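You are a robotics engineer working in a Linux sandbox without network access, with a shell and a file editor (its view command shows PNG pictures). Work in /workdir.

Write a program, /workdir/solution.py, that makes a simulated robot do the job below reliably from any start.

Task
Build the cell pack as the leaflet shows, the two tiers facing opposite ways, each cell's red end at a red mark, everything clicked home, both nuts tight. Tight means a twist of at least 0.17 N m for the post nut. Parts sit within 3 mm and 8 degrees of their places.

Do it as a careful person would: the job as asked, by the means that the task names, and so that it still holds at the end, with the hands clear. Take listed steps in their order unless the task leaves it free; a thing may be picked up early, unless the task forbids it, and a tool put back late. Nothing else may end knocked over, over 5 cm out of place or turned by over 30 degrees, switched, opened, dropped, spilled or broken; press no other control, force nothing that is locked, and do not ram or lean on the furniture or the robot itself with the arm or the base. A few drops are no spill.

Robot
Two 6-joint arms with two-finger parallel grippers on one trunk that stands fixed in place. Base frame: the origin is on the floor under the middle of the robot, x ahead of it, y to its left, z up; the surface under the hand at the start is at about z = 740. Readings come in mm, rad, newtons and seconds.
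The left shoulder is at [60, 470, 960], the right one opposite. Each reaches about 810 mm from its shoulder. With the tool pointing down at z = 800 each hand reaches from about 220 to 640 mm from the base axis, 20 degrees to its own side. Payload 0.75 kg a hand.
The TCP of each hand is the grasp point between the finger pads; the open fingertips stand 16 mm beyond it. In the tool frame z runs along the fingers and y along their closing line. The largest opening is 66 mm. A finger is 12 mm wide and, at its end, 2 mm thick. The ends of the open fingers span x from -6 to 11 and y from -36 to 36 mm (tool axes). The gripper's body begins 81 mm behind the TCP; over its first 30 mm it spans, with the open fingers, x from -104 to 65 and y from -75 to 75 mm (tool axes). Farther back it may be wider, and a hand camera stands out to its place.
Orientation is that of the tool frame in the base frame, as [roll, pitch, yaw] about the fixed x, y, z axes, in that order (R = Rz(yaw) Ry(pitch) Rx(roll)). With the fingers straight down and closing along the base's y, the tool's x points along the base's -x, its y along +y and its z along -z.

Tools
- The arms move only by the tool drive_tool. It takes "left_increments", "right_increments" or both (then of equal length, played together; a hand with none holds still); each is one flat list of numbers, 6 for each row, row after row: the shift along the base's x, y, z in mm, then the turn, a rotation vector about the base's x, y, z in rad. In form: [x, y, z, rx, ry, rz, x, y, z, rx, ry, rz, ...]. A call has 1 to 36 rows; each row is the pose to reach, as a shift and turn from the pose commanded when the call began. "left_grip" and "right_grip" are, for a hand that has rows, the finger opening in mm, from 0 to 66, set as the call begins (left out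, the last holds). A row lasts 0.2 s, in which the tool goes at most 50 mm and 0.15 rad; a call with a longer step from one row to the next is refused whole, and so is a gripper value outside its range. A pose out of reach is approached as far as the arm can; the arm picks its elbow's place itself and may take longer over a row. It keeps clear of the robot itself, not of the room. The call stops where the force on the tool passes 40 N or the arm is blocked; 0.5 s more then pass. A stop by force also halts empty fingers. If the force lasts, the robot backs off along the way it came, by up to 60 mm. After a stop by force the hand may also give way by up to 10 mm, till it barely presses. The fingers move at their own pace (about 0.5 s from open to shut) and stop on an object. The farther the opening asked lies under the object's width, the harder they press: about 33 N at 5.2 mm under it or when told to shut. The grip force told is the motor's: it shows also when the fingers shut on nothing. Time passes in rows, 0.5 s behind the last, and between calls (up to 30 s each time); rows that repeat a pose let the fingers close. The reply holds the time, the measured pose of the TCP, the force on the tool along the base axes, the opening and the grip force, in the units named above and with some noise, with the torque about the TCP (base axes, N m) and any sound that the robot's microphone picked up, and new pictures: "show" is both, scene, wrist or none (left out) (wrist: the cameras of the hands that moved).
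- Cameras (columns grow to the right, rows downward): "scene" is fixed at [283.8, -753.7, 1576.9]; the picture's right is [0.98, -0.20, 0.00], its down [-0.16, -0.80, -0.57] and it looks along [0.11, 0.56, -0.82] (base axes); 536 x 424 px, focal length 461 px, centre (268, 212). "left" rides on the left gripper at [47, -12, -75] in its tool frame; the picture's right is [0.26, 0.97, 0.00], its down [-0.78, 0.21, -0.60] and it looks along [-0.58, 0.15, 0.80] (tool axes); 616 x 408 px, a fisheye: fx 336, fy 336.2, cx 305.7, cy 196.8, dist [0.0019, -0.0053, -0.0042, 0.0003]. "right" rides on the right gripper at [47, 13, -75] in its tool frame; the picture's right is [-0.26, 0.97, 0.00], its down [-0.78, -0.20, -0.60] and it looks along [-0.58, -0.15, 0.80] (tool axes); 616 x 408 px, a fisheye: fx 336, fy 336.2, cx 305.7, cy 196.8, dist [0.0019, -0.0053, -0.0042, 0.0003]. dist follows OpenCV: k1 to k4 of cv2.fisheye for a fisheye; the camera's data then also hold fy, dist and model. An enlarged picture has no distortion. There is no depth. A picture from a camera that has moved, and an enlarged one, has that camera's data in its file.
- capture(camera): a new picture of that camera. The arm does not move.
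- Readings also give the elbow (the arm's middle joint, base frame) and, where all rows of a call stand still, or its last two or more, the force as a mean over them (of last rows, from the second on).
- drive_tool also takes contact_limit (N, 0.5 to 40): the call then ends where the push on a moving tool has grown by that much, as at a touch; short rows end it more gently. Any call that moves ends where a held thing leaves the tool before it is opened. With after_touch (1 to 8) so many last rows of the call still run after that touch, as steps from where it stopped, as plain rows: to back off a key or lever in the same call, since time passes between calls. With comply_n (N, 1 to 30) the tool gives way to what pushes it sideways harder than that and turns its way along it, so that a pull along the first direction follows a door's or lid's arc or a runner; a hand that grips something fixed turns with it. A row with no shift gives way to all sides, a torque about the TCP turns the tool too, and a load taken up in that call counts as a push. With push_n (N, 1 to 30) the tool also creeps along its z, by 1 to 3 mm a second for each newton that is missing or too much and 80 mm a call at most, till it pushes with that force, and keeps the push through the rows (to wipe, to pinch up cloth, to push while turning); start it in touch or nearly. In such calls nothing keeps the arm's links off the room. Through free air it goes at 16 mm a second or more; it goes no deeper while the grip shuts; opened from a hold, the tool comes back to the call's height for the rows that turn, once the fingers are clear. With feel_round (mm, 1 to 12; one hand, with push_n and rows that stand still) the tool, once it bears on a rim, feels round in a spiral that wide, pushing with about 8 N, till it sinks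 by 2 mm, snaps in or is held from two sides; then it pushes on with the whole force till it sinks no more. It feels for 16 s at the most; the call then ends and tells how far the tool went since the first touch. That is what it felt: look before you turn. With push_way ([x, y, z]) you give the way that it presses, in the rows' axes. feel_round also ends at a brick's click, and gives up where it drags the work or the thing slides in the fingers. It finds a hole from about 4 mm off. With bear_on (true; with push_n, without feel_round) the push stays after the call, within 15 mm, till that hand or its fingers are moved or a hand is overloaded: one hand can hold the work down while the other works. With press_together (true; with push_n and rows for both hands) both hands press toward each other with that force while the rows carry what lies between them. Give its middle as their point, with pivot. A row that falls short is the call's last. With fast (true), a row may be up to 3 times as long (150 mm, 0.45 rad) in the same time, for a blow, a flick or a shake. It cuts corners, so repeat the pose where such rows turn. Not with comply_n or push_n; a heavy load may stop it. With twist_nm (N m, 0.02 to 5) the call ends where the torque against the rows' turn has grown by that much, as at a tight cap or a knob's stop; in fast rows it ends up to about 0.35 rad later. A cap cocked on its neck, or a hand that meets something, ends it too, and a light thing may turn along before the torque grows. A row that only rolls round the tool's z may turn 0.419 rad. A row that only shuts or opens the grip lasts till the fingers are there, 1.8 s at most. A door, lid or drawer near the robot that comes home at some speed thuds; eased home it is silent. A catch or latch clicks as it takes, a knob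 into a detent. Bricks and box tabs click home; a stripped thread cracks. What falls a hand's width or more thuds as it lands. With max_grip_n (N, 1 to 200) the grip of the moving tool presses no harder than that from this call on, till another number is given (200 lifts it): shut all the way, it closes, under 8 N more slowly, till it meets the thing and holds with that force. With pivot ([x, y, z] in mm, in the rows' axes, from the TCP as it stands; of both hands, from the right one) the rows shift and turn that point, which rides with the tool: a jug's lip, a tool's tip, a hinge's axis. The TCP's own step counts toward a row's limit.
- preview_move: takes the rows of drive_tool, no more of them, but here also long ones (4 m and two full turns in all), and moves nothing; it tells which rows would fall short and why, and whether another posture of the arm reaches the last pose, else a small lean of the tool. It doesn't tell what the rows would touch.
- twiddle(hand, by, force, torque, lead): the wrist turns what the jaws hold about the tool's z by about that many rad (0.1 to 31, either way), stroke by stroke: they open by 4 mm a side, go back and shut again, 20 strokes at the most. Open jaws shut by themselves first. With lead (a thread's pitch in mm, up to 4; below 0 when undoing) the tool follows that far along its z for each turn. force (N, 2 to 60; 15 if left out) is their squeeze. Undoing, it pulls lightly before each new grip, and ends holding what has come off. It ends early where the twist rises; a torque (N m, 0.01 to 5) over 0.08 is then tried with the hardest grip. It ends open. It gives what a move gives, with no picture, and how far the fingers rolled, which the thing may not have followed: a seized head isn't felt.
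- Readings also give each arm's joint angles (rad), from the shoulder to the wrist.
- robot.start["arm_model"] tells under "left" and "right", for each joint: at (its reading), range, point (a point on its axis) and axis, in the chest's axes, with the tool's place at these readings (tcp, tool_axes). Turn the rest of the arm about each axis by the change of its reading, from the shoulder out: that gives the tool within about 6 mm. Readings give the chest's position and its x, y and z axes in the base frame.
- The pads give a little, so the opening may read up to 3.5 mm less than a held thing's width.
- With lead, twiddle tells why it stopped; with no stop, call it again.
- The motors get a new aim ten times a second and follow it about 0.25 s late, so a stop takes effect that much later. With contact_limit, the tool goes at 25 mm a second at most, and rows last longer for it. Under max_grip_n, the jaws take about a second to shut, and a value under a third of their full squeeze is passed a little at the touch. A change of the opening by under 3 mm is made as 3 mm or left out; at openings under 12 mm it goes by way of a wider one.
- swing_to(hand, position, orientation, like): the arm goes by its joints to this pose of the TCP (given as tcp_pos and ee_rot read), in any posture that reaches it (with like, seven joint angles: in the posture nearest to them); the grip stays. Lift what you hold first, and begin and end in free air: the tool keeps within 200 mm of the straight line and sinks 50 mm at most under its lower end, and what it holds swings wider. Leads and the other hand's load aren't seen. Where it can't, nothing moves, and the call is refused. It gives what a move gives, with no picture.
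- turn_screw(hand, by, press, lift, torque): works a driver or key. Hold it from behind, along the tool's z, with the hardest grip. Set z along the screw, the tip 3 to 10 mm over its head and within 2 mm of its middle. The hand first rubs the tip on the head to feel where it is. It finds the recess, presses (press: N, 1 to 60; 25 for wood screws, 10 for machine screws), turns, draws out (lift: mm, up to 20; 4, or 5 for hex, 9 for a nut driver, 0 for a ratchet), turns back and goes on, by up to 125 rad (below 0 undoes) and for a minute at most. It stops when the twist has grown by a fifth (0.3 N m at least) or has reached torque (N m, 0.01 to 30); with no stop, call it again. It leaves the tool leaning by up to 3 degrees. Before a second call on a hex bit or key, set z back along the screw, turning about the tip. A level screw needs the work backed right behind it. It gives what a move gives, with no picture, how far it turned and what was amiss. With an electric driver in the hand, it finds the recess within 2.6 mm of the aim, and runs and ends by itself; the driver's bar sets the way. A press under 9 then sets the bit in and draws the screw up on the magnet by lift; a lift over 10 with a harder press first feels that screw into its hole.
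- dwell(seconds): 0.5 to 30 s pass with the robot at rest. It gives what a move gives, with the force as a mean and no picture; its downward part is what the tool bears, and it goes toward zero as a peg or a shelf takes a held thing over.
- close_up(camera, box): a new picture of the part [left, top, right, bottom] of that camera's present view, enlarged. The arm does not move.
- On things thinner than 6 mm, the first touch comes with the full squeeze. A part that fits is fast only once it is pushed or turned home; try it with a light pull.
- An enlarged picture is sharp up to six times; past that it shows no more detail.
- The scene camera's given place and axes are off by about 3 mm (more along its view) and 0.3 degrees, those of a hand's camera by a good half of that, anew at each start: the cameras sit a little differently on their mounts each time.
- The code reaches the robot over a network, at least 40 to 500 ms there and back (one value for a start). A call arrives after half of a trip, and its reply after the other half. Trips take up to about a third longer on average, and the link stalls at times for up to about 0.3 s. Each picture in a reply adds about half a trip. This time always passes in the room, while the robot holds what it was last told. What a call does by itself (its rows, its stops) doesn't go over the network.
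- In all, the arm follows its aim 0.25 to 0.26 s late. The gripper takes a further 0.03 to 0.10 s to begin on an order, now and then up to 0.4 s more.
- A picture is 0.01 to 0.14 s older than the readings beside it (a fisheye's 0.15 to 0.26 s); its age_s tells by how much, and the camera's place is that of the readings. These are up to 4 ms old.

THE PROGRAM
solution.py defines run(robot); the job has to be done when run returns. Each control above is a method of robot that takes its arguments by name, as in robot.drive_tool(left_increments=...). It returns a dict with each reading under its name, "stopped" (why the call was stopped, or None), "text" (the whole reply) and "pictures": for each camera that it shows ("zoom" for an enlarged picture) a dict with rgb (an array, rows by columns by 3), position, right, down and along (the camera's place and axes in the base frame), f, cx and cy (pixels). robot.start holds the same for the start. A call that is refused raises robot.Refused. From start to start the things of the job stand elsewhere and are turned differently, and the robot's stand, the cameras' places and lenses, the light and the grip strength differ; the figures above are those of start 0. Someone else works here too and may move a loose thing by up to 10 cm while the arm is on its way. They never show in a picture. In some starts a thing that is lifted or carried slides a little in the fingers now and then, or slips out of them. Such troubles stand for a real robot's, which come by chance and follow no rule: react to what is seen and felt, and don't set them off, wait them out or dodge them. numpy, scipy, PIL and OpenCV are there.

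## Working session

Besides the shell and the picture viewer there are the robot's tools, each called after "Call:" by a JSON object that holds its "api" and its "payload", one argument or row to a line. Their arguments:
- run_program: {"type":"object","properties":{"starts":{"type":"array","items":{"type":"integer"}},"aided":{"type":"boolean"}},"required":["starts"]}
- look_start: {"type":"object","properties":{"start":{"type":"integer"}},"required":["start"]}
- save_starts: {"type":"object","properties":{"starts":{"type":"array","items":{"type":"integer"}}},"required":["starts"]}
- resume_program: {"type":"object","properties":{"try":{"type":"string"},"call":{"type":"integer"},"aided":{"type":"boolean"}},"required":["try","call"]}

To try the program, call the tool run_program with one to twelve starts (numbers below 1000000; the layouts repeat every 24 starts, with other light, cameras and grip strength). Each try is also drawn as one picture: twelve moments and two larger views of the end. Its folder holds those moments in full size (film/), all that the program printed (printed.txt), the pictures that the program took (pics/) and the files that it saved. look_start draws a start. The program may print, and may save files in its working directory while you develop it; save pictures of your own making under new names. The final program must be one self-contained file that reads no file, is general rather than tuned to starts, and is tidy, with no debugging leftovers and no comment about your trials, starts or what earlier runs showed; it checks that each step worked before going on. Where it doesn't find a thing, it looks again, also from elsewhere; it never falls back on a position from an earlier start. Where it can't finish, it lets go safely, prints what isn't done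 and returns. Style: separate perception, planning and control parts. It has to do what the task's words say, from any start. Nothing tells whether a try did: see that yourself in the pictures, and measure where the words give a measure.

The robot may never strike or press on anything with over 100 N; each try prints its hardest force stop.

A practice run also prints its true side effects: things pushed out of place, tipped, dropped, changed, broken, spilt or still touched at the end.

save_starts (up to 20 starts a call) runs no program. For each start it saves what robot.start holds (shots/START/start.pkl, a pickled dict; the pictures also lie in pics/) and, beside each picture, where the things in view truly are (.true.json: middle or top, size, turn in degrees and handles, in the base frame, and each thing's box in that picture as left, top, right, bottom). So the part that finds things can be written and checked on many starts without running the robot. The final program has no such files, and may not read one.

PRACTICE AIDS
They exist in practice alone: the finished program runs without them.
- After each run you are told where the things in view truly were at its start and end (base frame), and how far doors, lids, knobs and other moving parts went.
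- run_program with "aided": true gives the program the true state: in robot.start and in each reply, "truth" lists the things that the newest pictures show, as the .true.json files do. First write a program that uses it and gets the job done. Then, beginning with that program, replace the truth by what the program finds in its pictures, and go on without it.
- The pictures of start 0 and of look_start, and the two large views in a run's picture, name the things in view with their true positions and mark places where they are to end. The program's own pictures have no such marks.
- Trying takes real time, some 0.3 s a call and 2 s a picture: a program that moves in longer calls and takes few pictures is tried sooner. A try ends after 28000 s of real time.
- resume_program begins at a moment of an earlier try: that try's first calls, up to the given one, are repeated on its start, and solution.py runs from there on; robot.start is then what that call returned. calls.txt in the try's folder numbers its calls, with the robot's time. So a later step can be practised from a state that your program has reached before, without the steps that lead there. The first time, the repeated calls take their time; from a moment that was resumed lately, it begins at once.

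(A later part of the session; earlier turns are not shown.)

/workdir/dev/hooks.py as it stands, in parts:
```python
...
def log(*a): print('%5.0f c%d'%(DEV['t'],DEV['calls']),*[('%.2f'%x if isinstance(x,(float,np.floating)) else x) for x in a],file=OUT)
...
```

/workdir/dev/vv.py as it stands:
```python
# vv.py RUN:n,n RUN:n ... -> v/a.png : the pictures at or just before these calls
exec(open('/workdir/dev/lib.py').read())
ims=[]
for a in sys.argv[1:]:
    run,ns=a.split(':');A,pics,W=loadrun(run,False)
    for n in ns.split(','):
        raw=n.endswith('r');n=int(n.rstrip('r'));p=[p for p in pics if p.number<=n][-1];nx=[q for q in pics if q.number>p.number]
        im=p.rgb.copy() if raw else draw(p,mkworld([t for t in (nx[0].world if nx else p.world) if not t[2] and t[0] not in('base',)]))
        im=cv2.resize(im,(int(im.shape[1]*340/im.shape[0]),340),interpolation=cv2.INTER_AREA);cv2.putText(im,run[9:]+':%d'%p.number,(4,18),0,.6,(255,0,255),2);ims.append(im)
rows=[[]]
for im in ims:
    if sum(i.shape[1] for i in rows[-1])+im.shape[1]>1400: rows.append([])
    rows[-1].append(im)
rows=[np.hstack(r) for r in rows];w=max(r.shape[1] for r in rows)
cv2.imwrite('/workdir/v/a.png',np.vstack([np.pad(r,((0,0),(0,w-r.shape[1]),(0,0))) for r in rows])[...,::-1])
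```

```bash
cd /workdir; cat src/h_control.py
```

```text
# =====================================================================================
# Control
# =====================================================================================

MOST_ROWS = 34
# How far a joint's aim leads it (rad): for each unit of its load, while it slides, and at most while it sticks.
DROOP = np.array([0, -7, -3.8, -19, -22, 0]) / 1000
SLIDING = np.array([2.4, 7, 6, 2.5, 3.4, 3]) / 1000
STICKING = np.array([3.5, 7, 7, 5.5, 5.5, 7]) / 1000
LOADED_FRICTION = np.array([0, 4, 0, 0, 0, 0]) / 1000
STIFFNESS = np.array([240, 240, 230, 40, 40, 40])
# The share of each joint's friction that a push has to overcome, and the force from which a push is given in one go.
PRESSING, FIRM = np.array([0, 0.85, 1, 0, 0, 0]), 35
SHOULDER, ROLL = np.eye(6)[[1, 5]]
AIM_LOW = JOINT_LOW - [0, 0, 0.04, 0, 0.1, 0]


class Failed(Exception):
    """A step did not work."""


class Link:
    """Passes calls to the robot, keeps the newest of each reading and counts the clicks that are heard."""

    def __init__(self, robot):
        self.robot, self.reply, self.clicks = robot, dict(robot.start), 0

    def call(self, tool, **arguments):
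        try:
            reply = getattr(self.robot, tool)(**arguments)
        except self.robot.Refused as refusal:
            raise Failed(f'{tool} was refused: {refusal}') from refusal
        self.clicks += any(line.startswith('heard') and ('snap' in line or 'click' in line) for line in reply['text'].splitlines())
        self.reply.update({'stopped': None}, **reply)
        return self.reply


class Hand:
    """Moves one arm along paths of joint angles, making up for the joints' friction, and takes its pictures.

    `held` is the thing between its fingers, `load` that thing's pose in the tool's frame, and `plan` the transfer it was taken for.
    It is `sure` of the load unless that did not show clearly at the last look. `lost` lists the things that have slipped from it.
    """

    def __init__(self, link, side):
        self.link, self.side = link, side
        self.lens = Picture(link.reply['pictures'][side])
        self.arm, self.mounts = Arm(side, inv(self.reading) @ self.lens.camera), 1
        self.signs = np.where([1, 0, 0, 1, 0, 1], -self.arm.sign, 1)
        self.aim, self.opening = self.balance(self.q), self.gap
        self.held, self.load, self.plan, self.sure, self.hold_gap, self.lost = None, None, None, True, 0.0, []

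    def read(self, name):
        return self.link.reply[f'{self.side}_{name}']

    @property
    def reading(self):
        return pose(self.read('tcp_pos'), Rotation.from_euler('xyz', self.read('ee_rot')).as_matrix())

    @property
    def q(self):
        """The joint angles: their own coarse readings, refined by the reading of the tool's pose."""
        coarse = np.delete(self.read('joint angles'), 2) * self.signs
        tool, origins, axes = self.arm.chain(coarse)
        trust = 1 / np.array([0.1] * 3 + [0.001] * 3) ** 2
        rates = np.hstack([np.cross(axes, tool[:3, 3] - origins), axes])
        return coarse + np.linalg.solve(rates * trust @ rates.T + np.eye(6) / 0.0006 ** 2, rates * trust @ between(tool, self.reading))

    @property
    def tool(self):
        return self.arm.true_pose(self.q)

    @property
    def gap(self):
        return self.read('finger_gap')

    def command(self, aims, grip=None, **options):
        """Send the motors through joint aims, one for each row or as many more as the rows' limits need."""
        rows, last = [], self.aim
        for aim in np.clip(aims, AIM_LOW, JOINT_HIGH):
            count = 1
            while row_efforts(self.arm, np.linspace(last, aim, count + 1)).max() > 1:
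                count += 1
            rows += list(np.linspace(last, aim, count + 1)[1:])
            last = aim
        if grip is not None:
            options[f'{self.side}_grip'] = self.opening = float(grip)
        while rows:
            start = self.arm.read_pose(self.aim)
            steps = [between(start, p) for p in self.arm.read_pose(np.array(rows[:MOST_ROWS]))]
            count = next((k for k, step in enumerate(steps) if np.linalg.norm(step[3:]) > 2.9), len(steps))
            reply = self.link.call('drive_tool', **{f'{self.side}_increments': np.ravel(steps[:count]).tolist()}, **options)
            self.aim, rows = (self.q, []) if reply['stopped'] else (rows[count - 1], rows[count:])
            self.check_hold()

    def check_hold(self):
        if self.held:
            self.held.place = self.tool @ self.load
            if abs(self.gap - self.hold_gap) > 3 or 'left the tool' in (self.link.reply['stopped'] or ''):
                self.lost.append(self.let_go())
                raise Failed(f'the {self.lost[-1].kind.name} slipped out of the fingers')

    def take(self, thing, load, place):
        """Shut the fingers on a thing at a place. They square it up as in the pose `load`, but leave it where it is in their plane."""
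        self.load = nudge(load, between(load, inv(self.tool) @ place) * [1, 0, 1, 0, 1, 0])
        self.grip(0, max_grip_n=thing.kind.squeeze)
        self.held, thing.held, thing.origin = thing, True, place

    def let_go(self):
        thing, self.held = self.held, None
        thing.held = False
        return thing

    def balance(self, q):
        """The aim at which the motors just bear the arm's weight."""
        return q + DROOP * self.arm.loads(q)

    def friction(self, q, unloaded):
        return unloaded + LOADED_FRICTION * self.arm.loads(q)

    def anchor(self):
        """Set the motors' aim anew by a swing on the spot: a stop or a row that fell short leaves it unknown."""
        self.aim = np.clip(self.balance(self.q), AIM_LOW, JOINT_HIGH)
        tool = self.arm.read_pose(self.aim)
        self.link.call('swing_to', hand=self.side, position=tool[:3, 3].tolist(), like=np.insert(self.aim * self.signs, 2, 0).tolist(),
                       orientation=Rotation.from_matrix(tool[:3, :3]).as_euler('xyz').tolist())
        self.check_hold()

    def follow(self, path, rest=0, **options):
        """Go through joint angles, one for each row."""
        at, way, aims = self.q, np.zeros(6), []
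        for q in path:
            moves = np.abs(q - at) > 0.001
            way, at = np.where(moves, np.sign(q - at), way), np.where(moves, q, at)
            aims.append(self.balance(q) + way * self.friction(q, SLIDING))
        self.command(aims + aims[-1:] * rest, **options)

    def creep(self, goal, points, share=0.65, rows=2):
        """Lean on the joints, too gently for them to jump, so that points on the tool drift towards a goal pose's."""
        q = self.q
        miss = (apply(goal, points) - apply(self.tool, points)) * [1, 1, 0.3]
        rates = self.arm.rates(q, points) * [1, 1, 0.3]
        wanted = np.einsum('pjk,pk->j', rates, miss) / np.maximum(np.sqrt((rates ** 2).sum((0, 2)) * len(points)), 60)
        self.command([self.balance(q) + share * self.friction(q, STICKING) * np.clip(wanted / 0.3, -1, 1)] * rows)

    def line(self, goal, speed=8.0, **options):
        """Move the tool straight to a pose, by about `speed` mm in a row."""
        start = self.tool
        step = between(start, goal)
        count = int(max(np.linalg.norm(step[:3]), 100 * np.linalg.norm(step[3:])) / speed) + 2
        shares = np.sin(np.linspace(0, QUARTER, count + 1)[1:]) if count > 2 else (0.5, 1)
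        self.follow(self.arm.joints(np.array([nudge(start, step * share) for share in shares])), **options)

    def miss(self, goal, points):
        """How far points on the tool are from where a goal pose has them: to the side, and in height."""
        off = apply(self.tool, points) - apply(goal, points)
        return np.linalg.norm(off[:, :2], axis=1).max(), off[:, 2].mean()

    def settle(self, goal, points, tolerance, tries=4):
        """Work points on the tool to within a tolerance of where a goal pose has them."""
        for _ in range(tries):
            aside, above = self.miss(goal, points)
            if max(aside, 0.7 * abs(above)) < tolerance or self.link.reply['stopped']:
                break
            if aside > 3 or abs(above) > 1.5:
                self.follow([self.arm.joints(goal)])
            else:
                self.creep(goal, points)

    def on_arc(self, goal, points):
        """The tool's pose at its present height from which the shoulder alone would lower it to a goal pose."""
        q = self.arm.joints(goal)
        return self.arm.true_pose(q + SHOULDER * self.miss(goal, points)[1] / self.arm.rates(q, points)[:, 1, 2].mean())

    def align(self, goal, points, tolerance, tries=8):
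        """Work points on the tool onto the shoulder's arc down to a goal pose. Returns how far they stay off."""
        for _ in range(tries):
            wanted = self.on_arc(goal, points)
            if self.miss(wanted, points)[0] < tolerance:
                break
            self.creep(wanted, points)
        return self.miss(self.on_arc(goal, points), points)[0]

    def sink(self, depth, points):
        """Lower points on the tool by the shoulder alone, which moves without jumps."""
        q, depth = self.q, max(depth, 0)
        turn = -depth / self.arm.rates(q, points)[:, 1, 2].mean()
        self.follow([q + SHOULDER * turn * share for share in np.linspace(0, 1, int(depth / 2.5) + 2)[1:]], rest=1)

    def press(self, goal, point, forces):
        """Push a point on the tool down to a goal pose, harder and harder till it clicks or gives way, and ease off again."""
        q, clicks = self.arm.joints(goal), self.link.clicks
        lead = -self.arm.rates(q, [point])[0, :, 2] / 1000 / STIFFNESS
        idle = self.balance(q) + PRESSING * np.sign(lead) * self.friction(q, SLIDING)
        for force in forces:
            self.command(np.linspace(self.aim, idle + force * lead, 6 if force < FIRM else 2)[1:])
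            if self.link.clicks > clicks or self.link.reply['stopped'] or self.miss(goal, [point])[1] < -6:
                break
        self.command(np.linspace(self.aim, self.balance(self.q), 4)[1:])

    def feel(self):
        """Bear down lightly and feel round in a spiral till the held part sinks in."""
        self.command([self.aim] * 2, push_n=6, feel_round=3, push_way=[0, 0, -1])
        self.anchor()

    def roll(self, angle, step, grip=None, **options):
        """Turn the last joint alone to an angle, by `step` in a row, after the fingers have gone to `grip`. Returns why it stopped."""
        turn, rows = angle - self.aim[5], []
        if grip is not None:
            options[f'{self.side}_grip'] = self.opening = float(grip)
            rows = [0, 0, 0]
        rows += list(np.linspace(0, turn, int(abs(turn) / step) + 2)[1:])
        steps = np.outer(rows, np.r_[0, 0, 0, self.arm.read_pose(self.aim)[:3, 2]])
        stopped = self.link.call('drive_tool', **{f'{self.side}_increments': steps.ravel().tolist()}, **options)['stopped']
        self.aim = self.q if stopped else self.aim + ROLL * turn
        return stopped

    @property
    def twist(self):
        """The torque against a forward roll."""
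        return -self.reading[:3, 2] @ self.read('wrist_torque')

    def bear_down(self, share):
        """Take a share of the shoulder's friction off the way down."""
        q = self.q
        self.command([self.balance(q) + SHOULDER * share * self.friction(q, SLIDING)])

    def grip(self, opening, **options):
        """Move the fingers. A stop halts them too, so after one the arm is eased and they are told again."""
        self.command([self.aim], grip=opening, **options)
        if self.link.reply['stopped']:
            self.command([self.balance(self.q)], grip=opening, **options)

    def unjam(self):
        """Narrow fingers that could not open as far as told: they are wedged, and would take along what is round them."""
        if self.gap < self.opening - 1.2:
            self.grip(min(self.opening - 3, self.gap))

    def picture(self):
        """A new picture of the hand's camera, taken at rest."""
        for _ in range(3):
            before = self.reading
            self.command([self.aim], show='wrist')
            if np.linalg.norm(between(before, self.reading)[:3]) < 0.8:
                break
        data = self.link.reply['pictures'][self.side]
        self.mounts += 1
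        change = between(self.arm.given_mount, inv(self.reading) @ Picture(data).camera)
        self.arm.given_mount = nudge(self.arm.given_mount, change / self.mounts)
        return HandPicture(data, self.arm, self.q, self.gap)

    def close_up(self, point, radius):
        """An enlarged picture of what lies within a radius of a point."""
        seen = apply(inv(self.tool @ self.arm.mount()), point)
        half = np.clip(self.lens.focal[0] * radius / np.linalg.norm(seen), 40, self.lens.height / 2)
        middle = np.clip(self.lens.project(seen), half, np.array([self.lens.width, self.lens.height]) - half)
        data = self.link.call('close_up', camera=self.side, box=[int(v) for v in np.r_[middle - half, middle + half]])['pictures']['zoom']
        return HandPicture(data, self.arm, self.q, self.gap)
```

```bash
cd /workdir; sed -n 770,797p runs/059_start136/calls.txt | cut -c1-330; python3 dev/vv.py 059_start136:769r,782r,783r,795r
```

```text
770 1430.2 s close_up
771 1433.3 s drive_tool
772 1434.3 s drive_tool
773 1435.4 s drive_tool
774 1436.4 s drive_tool
775 1438.1 s drive_tool
776 1439.1 s drive_tool
777 1441.5 s drive_tool
778 1442.4 s drive_tool
779 1445.5 s drive_tool
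780 1446.7 s swing_to
781 1447.6 s drive_tool
782 1448.7 s drive_tool
783 1450.1 s close_up
784 1453.2 s drive_tool
785 1454.4 s drive_tool
786 1455.4 s drive_tool
787 1456.4 s drive_tool
788 1457.3 s drive_tool
789 1459.7 s drive_tool
790 1460.7 s drive_tool
791 1465.2 s drive_tool
792 1466.2 s drive_tool
793 1468.7 s drive_tool
794 1469.7 s swing_to
795 1470.7 s drive_tool
796 1474.6 s swing_to
797 1476.4 s drive_tool
```

View /workdir/v/a.png

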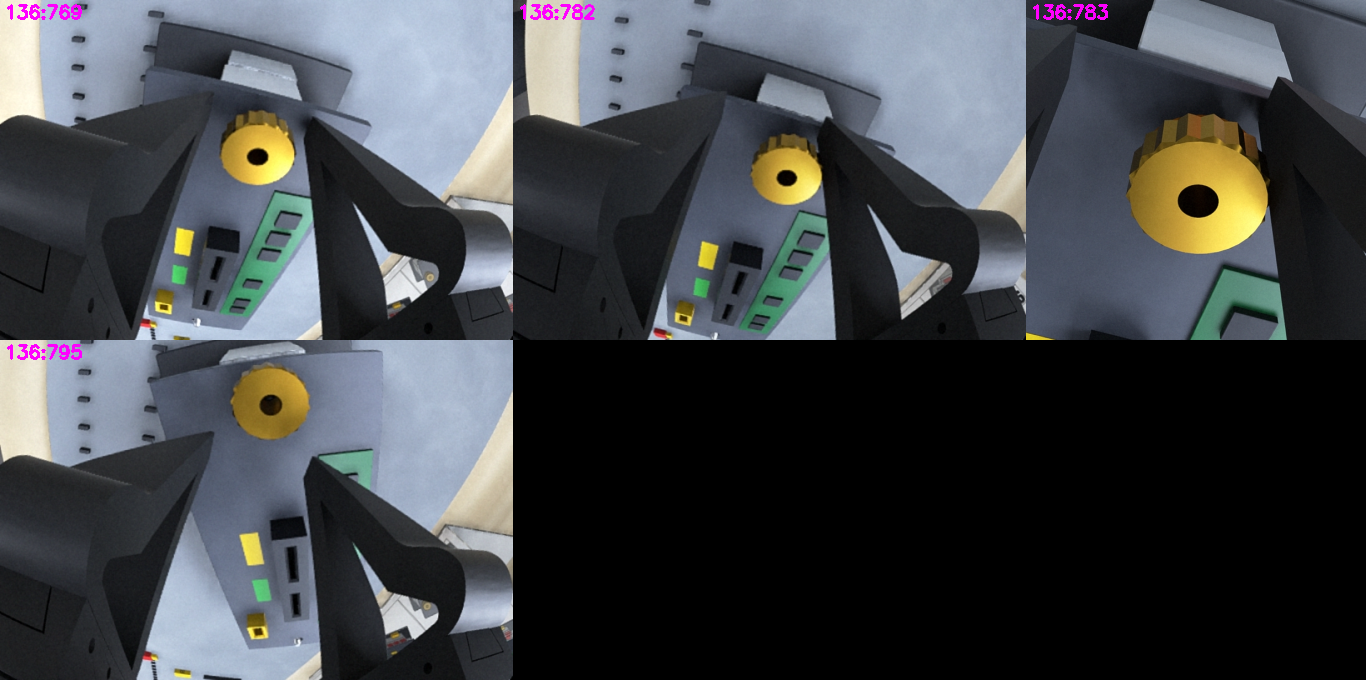

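```bash
cd /workdir; cat > dev/jump.py <<'E'
import re,glob,sys,numpy as np
for f in sorted(glob.glob('runs/0[45]*/log.txt')):
    last=None; began=False; out=[]; first=None
    for l in open(f):
        if 'checkpoint near' in l: began=True; last=None
        m=re.match(r'\s*(\d+) c(\d+)\s+pack True \[.*\] \[\s*([-\d.]+)\s+([-\d.]+)\s+([-\d.]+)\s*\]',l)
        if m and began:
            p=np.array([float(m[3]),float(m[4])])
            if first is None: first=p
            if last is not None and np.linalg.norm(p-last)>7: out.append((m[1],m[2],(p-last).round(0).tolist()))
            last=p
    if last is not None and (out or np.linalg.norm(last-first)>7): print(f.split('/')[1],out,'total',(last-first).round(0))
E
python3 dev/jump.py; ls runs | wc -l
```

```text
040_start1 [('334', '164', [-2.0, 9.0])] total [-7.  9.]
040_start19 [] total [-12.   4.]
040_start3 [('525', '292', [-1.0, -9.0])] total [-1. -4.]
041_start0 [] total [-10.  -0.]
041_start19 [] total [-15.  -4.]
041_start2 [] total [-8. -4.]
041_start4 [] total [-12.   0.]
042_start1 [] total [-10.  -3.]
042_start8 [('1659', '897', [-23.0, -4.0])] total [-28.  -5.]
043_start11 [] total [-7. -1.]
045_start27 [] total [-8. -3.]
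045_start33 [] total [-7. -3.]
047_start48 [] total [-14.  -7.]
047_start67 [] total [-8.  1.]
050_start72 [] total [-9.  4.]
050_start81 [] total [-8. -4.]
050_start90 [] total [-6. -4.]
051_start107 [('1612', '927', [16.0, -8.0])] total [13. -7.]
051_start117 [] total [-7. -5.]
051_start118 [] total [-7. -3.]
058_start121 [] total [-8. -5.]
058_start123 [('2251', '1339', [-15.0, -25.0])] total [-21. -26.]
058_start127 [] total [-7.  0.]
058_start128 [] total [-7. -1.]
059_start135 [] total [-7. -6.]
059_start136 [('1500', '807', [39.0, 33.0])] total [37. 32.]
163
```

```bash
cd /workdir; cat src/g_plan.py src/e_world.py
```

```text
# =====================================================================================
# Planning
# =====================================================================================

HOVER = 35.0
ROW_SHIFT, ROW_TURN = 40.0, 0.135


def leaning(yaw, tilt=0.0, towards=0.0):
    """The tool's orientation: turned about the vertical, then tilted to point towards a heading."""
    return rot(np.array([np.sin(towards), -np.cos(towards), 0]) * tilt) @ rot(EZ * yaw) @ DOWN


ORIENTATIONS = np.array([leaning(yaw * DEG, tilt * DEG, towards * DEG) for yaw in range(0, 360, 15)
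                         for tilt in range(0, 51, 10) for towards in range(0, 360 if tilt else 1, 30)])


def angles_to(turn, others):
    """The angles between an orientation and others."""
    return np.arccos(np.clip((np.einsum('nij,ij->n', others[:, :3, :3], turn[:3, :3]) - 1) / 2, -1, 1))


def plan_view(arm, relief, target, wish, distance):
    """Joint angles that bring a point well into the camera's picture, with the tool turned about as wished."""
    camera, off_axis = arm.given_mount[:3, 3], 24 * DEG
    sight = unit(np.array([-np.sin(off_axis), -camera[1] / 150, np.cos(off_axis)]))
    unlike = angles_to(wish, ORIENTATIONS) + 2 * np.arccos(np.clip(ORIENTATIONS[:, :, 2] @ wish[:, 2], -1, 1))
    for far in distance * np.array([1, 1.25, 1.6, 2]):
        tools = poses(target - ORIENTATIONS @ (camera + far * sight), ORIENTATIONS)
        reached = np.flatnonzero(arm.slack(arm.joints(tools, 1, 0)) > 0.08)
        best = reached[np.argsort(unlike[reached])[:150]]
        free = best[relief.room(tools[best], hand_cloud(WIDEST, WIDEST), Relief.TRAVEL) > 10]
        if len(free):
            return arm.joints(tools[free[0]])
    return None


def plan_transit(arm, relief, start, goal, gaps, load=None):
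    """Joint angles from start to goal, raised on the way so that the hand and its load (points on the tool) pass over everything."""
    plain = np.linspace(start, goal, 41)
    tools = arm.true_pose(plain)
    clouds = list(hand_cloud(*gaps))
    if load is not None:
        clouds[0] = np.vstack([clouds[0], load])
    lack = np.maximum(-relief.room(tools, clouds, Relief.TRAVEL), 0)
    run = np.linalg.norm(np.diff(tools[:, :3, 3], axis=0), axis=1) + 100 * np.abs(np.diff(plain[:, 3:], axis=0)).max(1)
    run = np.r_[0, np.cumsum(run)]
    tools[:, 2, 3] += (lack - 0.5 * np.abs(run - run[:, None])).max(1)
    raised = np.clip(plain + wrap(arm.joints(tools) - plain), JOINT_LOW, JOINT_HIGH)
    return np.vstack([start, raised, goal])


def row_efforts(arm, path):
    """How many rows each step of a path of joint angles needs at the greatest speed."""
    tools = arm.read_pose(path)
    steps = np.array([between(a, b) for a, b in zip(tools, tools[1:])])
    return np.maximum(np.linalg.norm(steps[:, :3], axis=1) / ROW_SHIFT, np.linalg.norm(steps[:, 3:], axis=1) / ROW_TURN)


def paced(arm, path, pace=1.0):
    """A path cut into rows, at a share of the greatest speed, starting and ending gently."""
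    effort = np.r_[0, np.cumsum(row_efforts(arm, path) + 1e-6)]
    counts = np.arange(1, int(effort[-1] / pace / 0.93) + 4)
    speeds = np.minimum(1, np.minimum(0.4 * counts, 0.3 * counts[::-1] - 0.15))
    return np.stack([np.interp(np.cumsum(speeds) / speeds.sum() * effort[-1], effort, joint) for joint in path.T], 1)


LEANS = np.arange(-45, 46, 7.5) * DEG
GOOD_ENOUGH = 3.0
# The point before the pack round which parts are set down on their way.
FRONT = np.array([370, 0, MAT_Z])


def raised(places, height):
    return shift(z=height) @ places


def shortfall(grasp):
    """By how much the fingertips stop short of the plane of a part's prongs, with the tool at a pose in that part's frame."""
    return max(-np.sign(grasp[0, 2].round(3)) * apply(grasp, TIP)[0], 0)


@lru_cache(maxsize=None)
def grasps_of(kind):
    """The ways to hold a part: the tool's poses in its frame, the widths between the fingers, and how poor each hold is."""
    grasps = []
    for grip in kind.grips:
        for flip, lean, spot, depth in product((0, np.pi), LEANS, grip.spots, grip.depths):
            turn, tip = rot(EY * lean) @ rot(EZ * flip) @ DOWN, np.array([spot, 0, 5 * abs(np.sin(lean)) - depth])
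            grasp = grip.frame @ pose(tip - turn @ [grip.centre, 0, TIP[2]], turn)
            flaw = grip.flaw + 0.02 * abs(spot) + 0.15 * (grip.depths[0] - depth) + 0.4 * shortfall(grasp) * (kind in PRONGED)
            grasps.append((grasp, grip.width, flaw))
    return [np.array(column) for column in zip(*grasps)]


def reach_costs(arm, tools, rise, lean=0.0):
    """How awkward each pose of the tool is for the arm and its camera; inf where the arm can't come down to it."""
    tilt = np.arccos(np.clip(-tools[:, 2, 2], -1, 1))
    costs, some = np.full(len(tools), np.inf), np.flatnonzero(tilt < 68 * DEG)
    low, high = arm.joints(tools[some], 1, lean), arm.joints(raised(tools[some], rise), 1, 2 * lean)
    slack = np.minimum(arm.slack(low), arm.slack(high)) - (np.abs(low - high).max(1) > 1)
    grazing = np.arccos(np.clip(tools[some, 2, :3] @ unit(arm.given_mount[:3, 3] - TIP), -1, 1))
    costs[some] = np.where(slack > 0.03, tilt[some] ** 2 + 2 * ramp(slack, 0.35, 0) ** 2 + ramp(grazing, 45 * DEG, 90 * DEG), np.inf)
    return costs


class Stances:
    """For each grasp of a part at a pose, with one arm: its cost, the best twin of that pose, the fingers' opening and the lift needed.

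    The fingers open by one of `spreads` (mm, cost) beyond the part's width; the part may stay up to `give` above the pose.
    Turns of the tool that are like one of the `shunned` poses cost more.
    """

    PICKING, PUTTING = ((12, 0.0), (6, 0.8), (3.5, 2.5)), ((3.5, 0.0),)

    def __init__(self, arm, relief, kind, place, spreads, give=0.0, rise=HOVER, wanted=True, shunned=()):
        grasps, widths, _ = grasps_of(kind)
        twins = place @ kind.twins
        twin, grasp = np.nonzero(np.broadcast_to(wanted, (len(twins), len(grasps))))
        tools = twins[twin] @ grasps[grasp]
        reach = reach_costs(arm, tools, rise, 2 * DEG * (kind is NUT and spreads is self.PUTTING)) + 3 * tools[:, 2, 1] ** 2
        reach += sum(2 * ramp(angles_to(tool, tools), 25 * DEG, 10 * DEG) for tool in shunned)
        table = np.full((len(spreads), len(twins), len(grasps), 2), np.inf)
        for width, (k, (spread, penalty)) in product(set(widths), enumerate(spreads)):
            some = np.flatnonzero(np.isfinite(reach) & (widths[grasp] == width))
            clouds = hand_cloud(width, width + spread)
            lift = np.maximum(-relief.room(tools[some], clouds, Relief.TIGHT), 0)
            some, lift = some[lift <= give], lift[lift <= give]
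            cramped = np.clip(-relief.room(tools[some], clouds, Relief.AMPLE) - lift, 0, 10)
            table[k, twin[some], grasp[some]] = np.stack([reach[some] + penalty + 0.15 * cramped + 0.15 * lift, lift], 1)
        spread, twin = np.divmod(table[..., 0].reshape(-1, len(grasps)).argmin(0), len(twins))
        self.arm, self.kind, self.twins, self.openings = arm, kind, kind.twins[twin], widths + np.array(spreads)[spread, 0]
        self.costs, self.lifts = table[spread, twin, np.arange(len(grasps))].T
        self.place = place


class Transfer:
    """The best way for one arm to take a part from one stance to another."""

    def __init__(self, pick, put):
        grasps, widths, flaws = grasps_of(pick.kind)
        costs = pick.costs + put.costs + flaws
        k = costs.argmin()
        self.arm, self.cost, self.number, self.grasp, self.width = pick.arm, costs[k], k, grasps[k], widths[k]
        self.pick_twin, self.opening, self.goal, self.put_twin = pick.twins[k], pick.openings[k], put.place, put.twins[k]
        self.pick, self.seat = pick, None


def cheapest(plans):
    return min((plan for plan in plans if plan is not None and np.isfinite(plan.cost)), key=lambda plan: plan.cost, default=None)


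def pick_stances(arms, relief, thing):
    return [Stances(arm, relief, thing.kind, thing.place, Stances.PICKING, thing.shallowness, shunned=thing.setbacks) for arm in arms]


def seat_stances(arms, relief, seat, pack):
    """The stances in a seat. The more upright the hand, the surer its aim: a nut it has to hold from straight above, the cover nearly so.

    With a nut its camera should not look away from the pack.
    """
    tilts = np.arccos(np.clip(-grasps_of(seat.kind)[0][:, 2, 2], -1, 1))
    wanted = tilts < {NUT: 2, COVER: 46}.get(seat.kind, 180) * DEG
    blind = [leaning(np.sign(seat.home[1, 3]) * yaw * DEG) for yaw in range(-10, 191, 20) if seat.kind is NUT]
    stances = [Stances(arm, relief, seat.kind, pack @ seat.home, Stances.PUTTING, seat.give + 1.0, seat.entry + 25, wanted, blind)
               for arm in arms]
    least = min(tilts[np.isfinite(stance.costs)].min(initial=np.pi) for stance in stances)
    needless = (tilts > max(least, 15 * DEG) + DEG) & (seat.kind is COVER)
    for stance in stances:
        stance.costs = np.where(needless, np.inf, stance.costs + (seat.kind is not CELL) * tilts ** 2)
    return stances


def free_places(relief, kind, rests, near, count):
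    """Poses in which a part can rest on level ground with room round it, at a number of spots near a point."""
    spots = corners(np.arange(282, 583, 12), np.arange(-600, 601, 12), [0])
    spots[:, 2] = relief.height(spots)
    spots = spots[np.isin(spots[:, 2].round(), (MAT_Z, TABLE_Z))]
    spots, places = spots[np.argsort(np.linalg.norm(spots[:, :2] - near[:2], axis=1))], []
    for rest in rests:
        turned = poses(np.zeros(3), turns(2, np.arange(0, 1 if kind is NUT and abs(rest[2, 2]) > 0.9 else 360, 30) * DEG))
        feet = thinned(apply(rest, kind.skin) * [1, 1, 0], 10) @ turned[:, :3, :3].transpose(0, 2, 1)
        fits = np.stack([(relief.height(spots[:, None] + foot, 18).max(1) < spots[:, 2] + 0.5)
                         & (relief.height(spots[:, None] + 0.6 * foot, -8).min(1) > spots[:, 2] - 0.5) for foot in feet], 1)
        for _ in range(count):
            left = np.flatnonzero(fits.any(1))
            if len(left):
                k = left[fits[left[:8]].sum(1).argmax()]
                places += list(shift(*spots[k]) @ turned[fits[k]] @ rest)
                fits[np.linalg.norm(spots - spots[k], axis=1) < 55] = False
    return places


def transfer_to(picks, relief, place):
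    return cheapest(Transfer(pick, Stances(pick.arm, relief, pick.kind, place, Stances.PICKING[:1], 1.0, wanted=np.isfinite(pick.costs)))
                    for pick in picks if np.isfinite(pick.costs).any())


def plan_stopover(picks, puts, relief, kind, direct):
    """The first of two transfers that take a part to its seat by way of a free place; unless `direct`, one that stands it up more."""
    plans, askew = [], 10 * np.arccos(np.clip(-grasps_of(kind)[0][:, 2, 2], -1, 1))
    rests = [rest for rest in kind.rests if kind is not NUT or rest[2, 2] > (0.9 if direct else -0.5)]
    for place in free_places(relief, kind, rests, FRONT, 7 if direct else 3):
        first = transfer_to(picks, relief, place)
        if first:
            onward = [(put.arm, put.costs if direct else askew) for put in puts]
            first.cost += min((Stances(arm, relief, kind, place, Stances.PICKING[:1], 1.0, wanted=np.isfinite(costs)).costs + costs).min()
                              for arm, costs in onward)
            plans.append(first)
    return cheapest(plans)


def plan_removal(picks, relief, thing, rests, near):
    """A transfer of a part to a free place near a point, where it lies in one of some of its rests."""
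    plans = []
    for place in free_places(relief, thing.kind, rests, near, 5):
        plan = transfer_to(picks, relief, place)
        if plan:
            step = between(thing.place @ plan.pick_twin, place @ plan.put_twin)
            plan.cost += np.linalg.norm(step[:3]) / 300 + 0.3 * np.linalg.norm(step[3:])
            plans.append(plan)
    return cheapest(plans)


def swept_by_base(start, goal, margin):
    """The room that the base takes on its way to a goal, with a margin there."""
    plate = corners(*PLATE_SPAN, (-40, 40))
    return Solid(np.vstack([apply(start, plate - 3 * np.sign(plate)), apply(goal, plate + margin * np.sign(plate) * [1, 1, 0])]), GROUND)


def plan_workplace(arms, world):
    """Where to slide the base so that each post is well within reach of an upright hand, and what is in the way of that."""
    base, mat, deck = (world.the(kind) for kind in (BASE, MAT, DECK))
    fixed = np.vstack([apply(mat.place, skin(MAT.shape[2:], 4.0)), apply(deck.place @ shift(y=8), DECK.skin)])
    movable = [(thing, apply(thing.place, thing.kind.skin)) for thing in world.things if thing not in (base, mat, deck)]
    choices = []
    for x, y in product(np.arange(430, 531, 2.5), range(-72, 73, 6)):
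        goal = flat(x, y, MAT_Z, heading(mat.place[:, 0]))
        tools = [pose(apply(goal, (0, arm.sign * POST_Y, POST_TOP + 15)), DOWN) for arm in arms]
        slack = min(arm.joints(tool, 1, 0)[2] - JOINT_LOW[2] for arm, tool in zip(arms, tools))
        spare = swept_by_base(base.place, goal, 0).distance(fixed).min() if slack > -0.2 else 0
        if spare > 0:
            narrow, wide = swept_by_base(base.place, goal, 10), swept_by_base(base.place, goal, 20)
            in_way = [thing for thing, points in movable if (narrow if thing.kind is HOLDER else wide).distance(points).min() < 2]
            choices.append((len(in_way) + 40 * max(0.45 - slack, 0) ** 2 + 0.5 * ramp(spare, 5, 0) + abs(y) / 50, goal, in_way))
    return min(choices, key=lambda choice: choice[0])[1:] if choices else (None, [])


def over_nut(nut, yaw):
    """The tool's pose for turning a nut on its post."""
    return flat(*nut.place[:3, 3], yaw) @ pose((-1.2, 0, 5.5 + TIP[2]), rot(EX * np.pi))


def fingertip_poses(spot, yaws):
    """The tool's poses that have the fingertips' lowest corner at a spot, closing along its y turned by one of some yaws."""
    tools = []
    for yaw, lean in product(yaws, LEANS):
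        turn = rot(EZ * yaw) @ rot(EY * lean) @ DOWN
        corner = TIP + 5 * EX * np.sign(-turn[2, 0]) * (abs(lean) > 0.01)
        tools.append(spot @ pose(-turn @ corner, turn))
    return np.array(tools)


def plan_push(arm, relief, top, gap, yaws, now):
    """The tool's pose in which the fingertips best press on the spot `top`."""
    tools = fingertip_poses(top, yaws)
    costs = np.array([2 * (1 + tool[2, 2]) + 0.1 * np.linalg.norm(between(now, tool)[3:]) for tool in tools])
    free = relief.room(raised(tools, 1), hand_cloud(gap, gap)[1:], Relief.TIGHT[1:]) >= 0
    costs += np.where(free, reach_costs(arm, tools, 25), np.inf)
    return tools[costs.argmin()] if np.isfinite(costs.min()) else None


def clearing_shifts(arms, relief, thing):
    """Shifts over free ground, at most one step down, that give the fingers more room round a cramped or leaning part; the best first."""
    def cost(step):
        spot = thing.middle + step
        place = shift(*spot[:2], relief.height(spot, -5)) @ lying
        stances = [Stances(arm, relief, thing.kind, place, ((22, 0.0), (16, 0.7), (10, 2.0)), 1.0) for arm in arms]
        fall = max(points[:, 2].min() - relief.height(spot, -5), 0)
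        return min((stance.costs + grasps_of(thing.kind)[2]).min() for stance in stances) + np.linalg.norm(step) / 80 + fall / 5

    axis = np.abs(thing.place[2, :3]).argmax()
    up = thing.place[:3, axis] * np.sign(thing.place[2, axis])
    lying = thing.kind.resting(spin(unit(np.cross(up, EZ)) * np.arccos(min(up[2], 1))) @ thing.place)
    lying = shift(*-apply(lying, thing.kind.shape[0].middle)[:2]) @ lying
    points = thing.middle + (apply(thing.place, thing.kind.skin) - thing.middle) * [0.9, 0.9, 1]
    ceiling, shares = np.maximum(points[:, 2] + 2, relief.height(points)), np.linspace(0, 1, 20)[:, None, None]
    steps = [rot(EZ * towards * DEG) @ EX * length for length in (14, 22, 32, 48, 70, 100, 140) for towards in range(0, 360, 15)]
    steps = [step for step in steps if (relief.height(points + shares * step) <= ceiling).all()
             and relief.height(thing.middle + step, -15) > points[:, 2].min() - 13]
    costs, worst = np.array([cost(step) for step in steps]), cost(np.zeros(3)) - 0.7 if up[2] > 0.95 else np.inf
    return [steps[k] for k in np.argsort(costs) if costs[k] < worst]


class Shove:
    """How an arm shoves a small part by a `step`: with the fingertips a `gap` apart, from the pose `tool` just behind the part.

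    They span a share `spread` of the part's width, and reach a `depth` below the top of its rear.
    """

    ROOM = (2, 1), (3, 1), (11, 4)

    def __init__(self, arm, relief, thing, step, spread, depth):
        way = flat(*thing.middle, heading(step))
        body = apply(inv(way) @ thing.place, skin(thing.kind.shape[:1], 2.0))
        rear = body[body[:, 0] < body[:, 0].min() + 7]
        self.arm, self.step, self.gap = arm, step + 3 * unit(step), float(max(round(spread * np.ptp(body[:, 1])), 3))
        clouds, part = hand_cloud(self.gap, self.gap), Relief([(thing.kind.shape, thing.place)])
        tools = fingertip_poses(way @ shift(rear[:, 0].min(), 0, rear[:, 2].max() - depth), (0, np.pi))
        for _ in range(15):
            tools[part.room(tools, clouds, self.ROOM) < 0, :3, 3] -= 2 * unit(step)
        costs = reach_costs(arm, tools, HOVER) + reach_costs(arm, shift(*self.step) @ tools, HOVER)
        for share in np.linspace(0, 1, 12):
            costs[relief.room(shift(*share * self.step) @ tools, clouds, self.ROOM) < 0] = np.inf
        self.cost, self.tool = costs.min(), tools[costs.argmin()]


def plan_shove(arms, relief, thing):
    """The shove that best frees a cramped or leaning part; None if none is of use."""
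    plans = (cheapest(Shove(arm, relief, thing, step, *manner) for arm in arms)
             for manner, step in product(((0.3, 6), (0, 6), (0, 3)), clearing_shifts(arms, relief, thing)))
    return next(filter(None, plans), None)


# =====================================================================================
# What is known of the room
# =====================================================================================

class Thing:
    """A part and its pose. It has a `seat` once it is in the pack, and a `landmark` while it serves the calibration.

    `evidence` is how well it has been seen, `failures` how often the work on it has gone wrong, and `eluded` whether a grip missed it.
    `setbacks` are the tool's poses from which it could not be seen or had, and `origin` is where it was last taken from.
    """

    def __init__(self, kind, place):
        self.kind, self.place, self.origin = kind, place, place
        self.landmark, self.seat, self.held, self.clicked = None, None, False, False
        self.evidence, self.failures, self.eluded, self.setbacks = 0.0, 0, False, []

    @property
    def loose(self):
        return not (self.seat or self.held)

    @property
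    def shallowness(self):
        """By how much a grip on it may fall short of its depth: the more, the more often it could not be had."""
        return 1.0 + np.clip(self.failures - 1, 0, 3)

    @property
    def middle(self):
        return apply(self.place, self.kind.shape[0].middle)


class Relief:
    """The heights of the room's surfaces on a grid of 1 mm."""

    CORNER, SIZE = np.array([140, -800]), np.array([630, 1600])
    # For the fingertips, the shanks and the hand's body: the least room beside and under them, and what is ample.
    TIGHT, AMPLE, TRAVEL = ((1, 0.2), (3, 1), (11, 4)), ((4, 0.2), (7, 5), (20, 12)), ((14, 14), (16, 14), (24, 14))

    def __init__(self, bodies):
        self.layers = {0: np.zeros(self.SIZE, np.float32)}
        for solids, place in bodies:
            for solid in solids:
                self.add(solid, place)

    def add(self, solid, place):
        outline = apply(place, solid.points)[:, :2] - self.CORNER
        low, high = (np.clip(v, 0, self.SIZE).astype(int) for v in (np.ceil(outline.min(0)), outline.max(0) + 1))
        xs, ys = (np.arange(low[k], high[k], dtype=np.float32) + self.CORNER[k] - np.float32(place[k, 3]) for k in (0, 1))
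        top, bottom = np.float32(np.inf), np.float32(-np.inf)
        for (a, b, c), d in zip(solid.planes[:, :3] @ place[:3, :3].T, solid.planes[:, 3]):
            level = np.add.outer(np.float32(a) * xs + np.float32(d), np.float32(b) * ys) / np.float32(-c if abs(c) > 1e-5 else -1e-5)
            top, bottom = (top, np.maximum(bottom, level)) if c < -1e-5 else (np.minimum(top, level), bottom)
        window = self.layers[0][low[0]:high[0], low[1]:high[1]]
        np.maximum(window, np.where(top >= bottom, top + np.float32(place[2, 3]), 0), out=window)

    def height(self, points, radius=0):
        """The highest surface within a radius of each point, or with a radius below 0 the lowest."""
        if radius not in self.layers:
            spread = cv2.dilate if radius > 0 else cv2.erode
            self.layers[radius] = spread(self.layers[0], np.ones((2 * abs(radius) + 1,) * 2, np.uint8))
        rows, columns = (np.clip(points[..., k] - (self.CORNER[k] - 0.5), 0, self.SIZE[k] - 1).astype(np.intp) for k in (0, 1))
        return self.layers[radius][rows, columns]

    def room(self, tools, clouds, margins):
        """For each pose of the tool, by how much the clouds of points on it could sink before one lacks its margins."""
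        least = np.full(len(tools), np.inf)
        for cloud, (beside, under) in zip(clouds, margins):
            for k in range(0, len(tools), 200):
                some = tools[k:k + 200].astype(np.float32)
                points = cloud.astype(np.float32) @ some[:, :3, :3].transpose(0, 2, 1) + some[:, None, :3, 3]
                least[k:k + 200] = np.minimum(least[k:k + 200], (points[..., 2] - self.height(points, beside)).min(1) - under)
        return least


class World:
    def __init__(self):
        self.things, self.tops = [], (None, None)
        self.unseen = [([box((150, 770), (-800, 800), (TABLE_Z, 822), GROUND)], np.eye(4))]

    def add(self, kind, place):
        self.things.append(Thing(kind, place))
        return self.things[-1]

    def all(self, kind):
        return [thing for thing in self.things if thing.kind is kind]

    def the(self, kind):
        return next(iter(self.all(kind)), None)

    def loose(self, kind):
        return [thing for thing in self.all(kind) if thing.loose]

    def complete(self):
        return all(len(self.all(kind)) >= count for kind, count in STOCK.items())

    def pack(self):
        """The base and all that has been put into it, from the bottom up."""
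        return [self.the(BASE)] + sorted((thing for thing in self.things if thing.seat), key=lambda thing: LEAFLET.index(thing.seat))

    def pack_shape(self):
        return BASE.shape + [solid for thing in self.pack()[1:] if thing.kind is not COVER for solid in thing.seat.shape]

    def seated_in(self, seat):
        return next((thing for thing in self.things if thing.seat is seat), None)

    def used_up(self, kind):
        return sum(not thing.loose for thing in self.all(kind)) >= STOCK.get(kind, 1)

    def seat_fallen(self):
        """Count a loose part that has fallen into an empty seat as put there, unless it has been found astray before."""
        for seat in LEAFLET:
            home = self.the(BASE).place @ seat.home
            for thing, twin in product(self.loose(seat.kind), seat.kind.twins):
                off = apply(thing.place @ twin, seat.guides) - apply(home, seat.guides)
                inside = np.abs(off[:, :2]).max() < 3 and -4 < off[:, 2].min() and off[:, 2].max() < seat.entry - seat.bite
                if inside and thing.place[2, 2] > 0.8 and not thing.failures and not self.seated_in(seat):
                    thing.seat, thing.place = seat, home

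    def on_pack(self, thing):
        x, y, _ = apply(inv(self.the(BASE).place), thing.middle)
        return abs(x) < PLATE_SPAN[0][1] + 8 and abs(y) < PLATE_SPAN[1][1] + 8

    def platforms(self):
        """The relief of the large parts, on which small ones may lie."""
        bodies = [(thing.kind.shape, thing.place) for thing in self.things if thing.seat or (thing.kind in LARGE and not thing.held)]
        key = [place.round(1).tobytes() for _, place in bodies]
        if key != self.tops[0]:
            self.tops = key, Relief(bodies)
        return self.tops[1]

    def move_pack(self, place):
        for thing in self.pack():
            thing.place = place @ thing.seat.home if thing.seat else place

    def bodies(self, without=()):
        return [(thing.kind.shape, thing.place) for thing in self.things if thing not in without]

    def relief(self, without=(), reserved=()):
        return Relief(self.bodies(without) + self.unseen + list(reserved) + [(STAND_SHAPE, np.eye(4))]
                      + [(SURROUNDINGS, mat.place) for mat in self.all(MAT)])
```

```bash
cd /workdir; for a in "042_start8 897" "051_start107 927" "058_start123 1339"; do set -- $a; echo "== $1"; n=$(grep -n " c$2 " runs/$1/log.txt | head -1 | cut -d: -f1); sed -n "$((n-14)),$((n+3))p" runs/$1/log.txt | cut -c1-170; done
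```

```text
== 042_start8
 1570 c854   pack True [-0.9   0.2  -0.51  0.16 -0.03 -0.65] [490.9    0.43 750.22]
 1570 c855   seated nut 0.76 182 [ 0.29  0.    2.17 -0.17  0.56  0.  ]
 1592 c867   pack True [-0.94 -0.07  0.02 -0.09  0.16 -0.33] [489.96   0.37 750.24]
 1592 c868   seated nut 0.69 164 [-0.05 -0.25  0.67  0.55 -0.11  0.01]
 1608 c876 STOPPED drive_tool stopped in row 19 (right hand): the torque grew by the amount asked; the commanded pose is now the measured on
 1610 c877 STOPPED drive_tool stopped in row 1 (right hand): the held thing left the tool; the commanded pose is now the measured one
 1615 c880   pack False [0. 0. 0. 0. 0. 0.] [489.96   0.37 750.24]
 1615 c880   pack False [0. 0. 0. 0. 0. 0.] [489.96   0.37 750.24]
 1615 c880   pack False [0. 0. 0. 0. 0. 0.] [489.96   0.37 750.24]
 1615 c880 FAILED the pack does not show clearly
 1627 c886   pack False [0. 0. 0. 0. 0. 0.] [489.96   0.37 750.24]
 1627 c886   pack False [0. 0. 0. 0. 0. 0.] [489.96   0.37 750.24]
 1627 c886   pack False [0. 0. 0. 0. 0. 0.] [489.96   0.37 750.24]
 1627 c886 !! relocate base(490 0 759 y-2 e0)
 1659 c897   unsteady 2
 1659 c897   pack True [-1.89 -0.87 -0.16 -0.91  0.63  0.91] [467.06  -3.75 750.08]
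 1667 c902   pack True [ 1.04  0.79 -0.12  0.01  0.18 -0.82] [468.1   -2.96 749.96]
 1667 c903   seated nut 0.71 167 [-0.22 -0.07  0.37  0.28 -0.53 -0.  ]
== 051_start107
 1542 c877 STOPPED drive_tool stopped in row 31 (left hand): the torque grew by the amount asked; the commanded pose is now the measured one
 1544 c878 STOPPED drive_tool stopped in row 1 (left hand): the held thing left the tool; the commanded pose is now the measured one
 1548 c881   pack True [-1.25  0.23 -0.01 -0.24 -0.02  0.65] [510.48   2.54 750.61]
 1548 c882   seated nut 0.70 118 [ 0.16  0.14  0.43 -0.41  0.31  0.  ]
 1553 c885 STOPPED drive_tool stopped in row 1 (left hand): the force on the tool passed its limit at 40 N (the readings are from after the 
 1585 c914   pack False [0. 0. 0. 0. 0. 0.] [510.48   2.54 750.61]
 1585 c914   pack False [0. 0. 0. 0. 0. 0.] [510.48   2.54 750.61]
 1585 c914   pack False [0. 0. 0. 0. 0. 0.] [510.48   2.54 750.61]
 1585 c914 FAILED the pack does not show clearly
 1596 c920   pack False [0. 0. 0. 0. 0. 0.] [510.48   2.54 750.61]
 1596 c920   pack False [0. 0. 0. 0. 0. 0.] [510.48   2.54 750.61]
 1596 c920   pack False [0. 0. 0. 0. 0. 0.] [510.48   2.54 750.61]
 1596 c920 !! relocate base(510 3 759 y1 e0)
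 1603 c924   unsteady 2
 1612 c927   pack True [ 0.4  -0.19 -0.67  0.15  0.52  0.13] [526.97  -5.5  750.48]
 1619 c932   pack True [ 0.15  0.02 -0.32 -0.06 -0.07  0.06] [527.13  -5.48 750.16]
 1619 c933   seated nut 0.79 174 [-0.01  0.17  0.24 -0.19 -0.02 -0.01]
 1631 c941 STOPPED drive_tool stopped in row 3 (left hand): the torque grew by the amount asked; the commanded pose is now the measured one
== 058_start123
 2186 c1306 !! look_for plug(426 -68 827 y-11 e10)
 2211 c1316   seen [0. 0. 0. 0. 0. 0.] REPLAN
 2211 c1316 approach r plug(426 -68 827 y25 e10) cost 2.58 tilts 14 15 w 9.90 21.90 to [294.   -54.65 748.4 ]
 2222 c1320   measure plug 0.63 104 [-2.2   6.96 -5.47 55.92 -2.92 -5.75]
 2222 c1320   seen [-2.2   6.96 -5.47 55.92 -2.92 -5.75] REPLAN
 2222 c1320 approach r plug(425 -65 829 y-93 e10) cost 1.70 tilts 5 30 w 9.90 21.90 to plug
 2231 c1324   measure plug 0.99 125 [-0.03  7.07 -1.53 34.8  -1.51  2.44]
 2231 c1324   seen [ 0.45  5.36 -1.59 35.34 -2.75 -0.61] REPLAN
 2231 c1324 approach r plug(425 -66 830 y-94 e12) cost 0.00 tilts 0 1 w 16.80 28.80 to plug
 2238 c1328   measure plug 0.96 124 [-0.07 -0.45 -0.22 -1.35 -0.94  0.3 ]
 2238 c1328   seen [ 0.07  0.09 -0.27 -0.72  0.59  0.16] ok
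 2243 c1331   grasp miss [-0.26  0.02 -2.61 -0.11  0.02  0.33] gap 15.90 32.70
 2245 c1332   text ['heard: pop']
 2250 c1338   held 0.95 95 [-0.2  -0.34  0.1   0.31  1.1   0.04]
 2251 c1339   pack True [-3.51 -1.43 -0.54 -0.4   1.27 -0.11] [454.15 -12.78 750.2 ]
 2254 c1342   held 0.96 98 [-0.06 -0.04  0.21  0.01  0.13  0.02]
 2256 c1343   pack True [-0.32  0.2  -0.03  0.08 -0.03 -0.01] [453.83 -12.59 750.17]
 2260 c1346   align 1.38 -> 0.27 in 3, above 6.0
```

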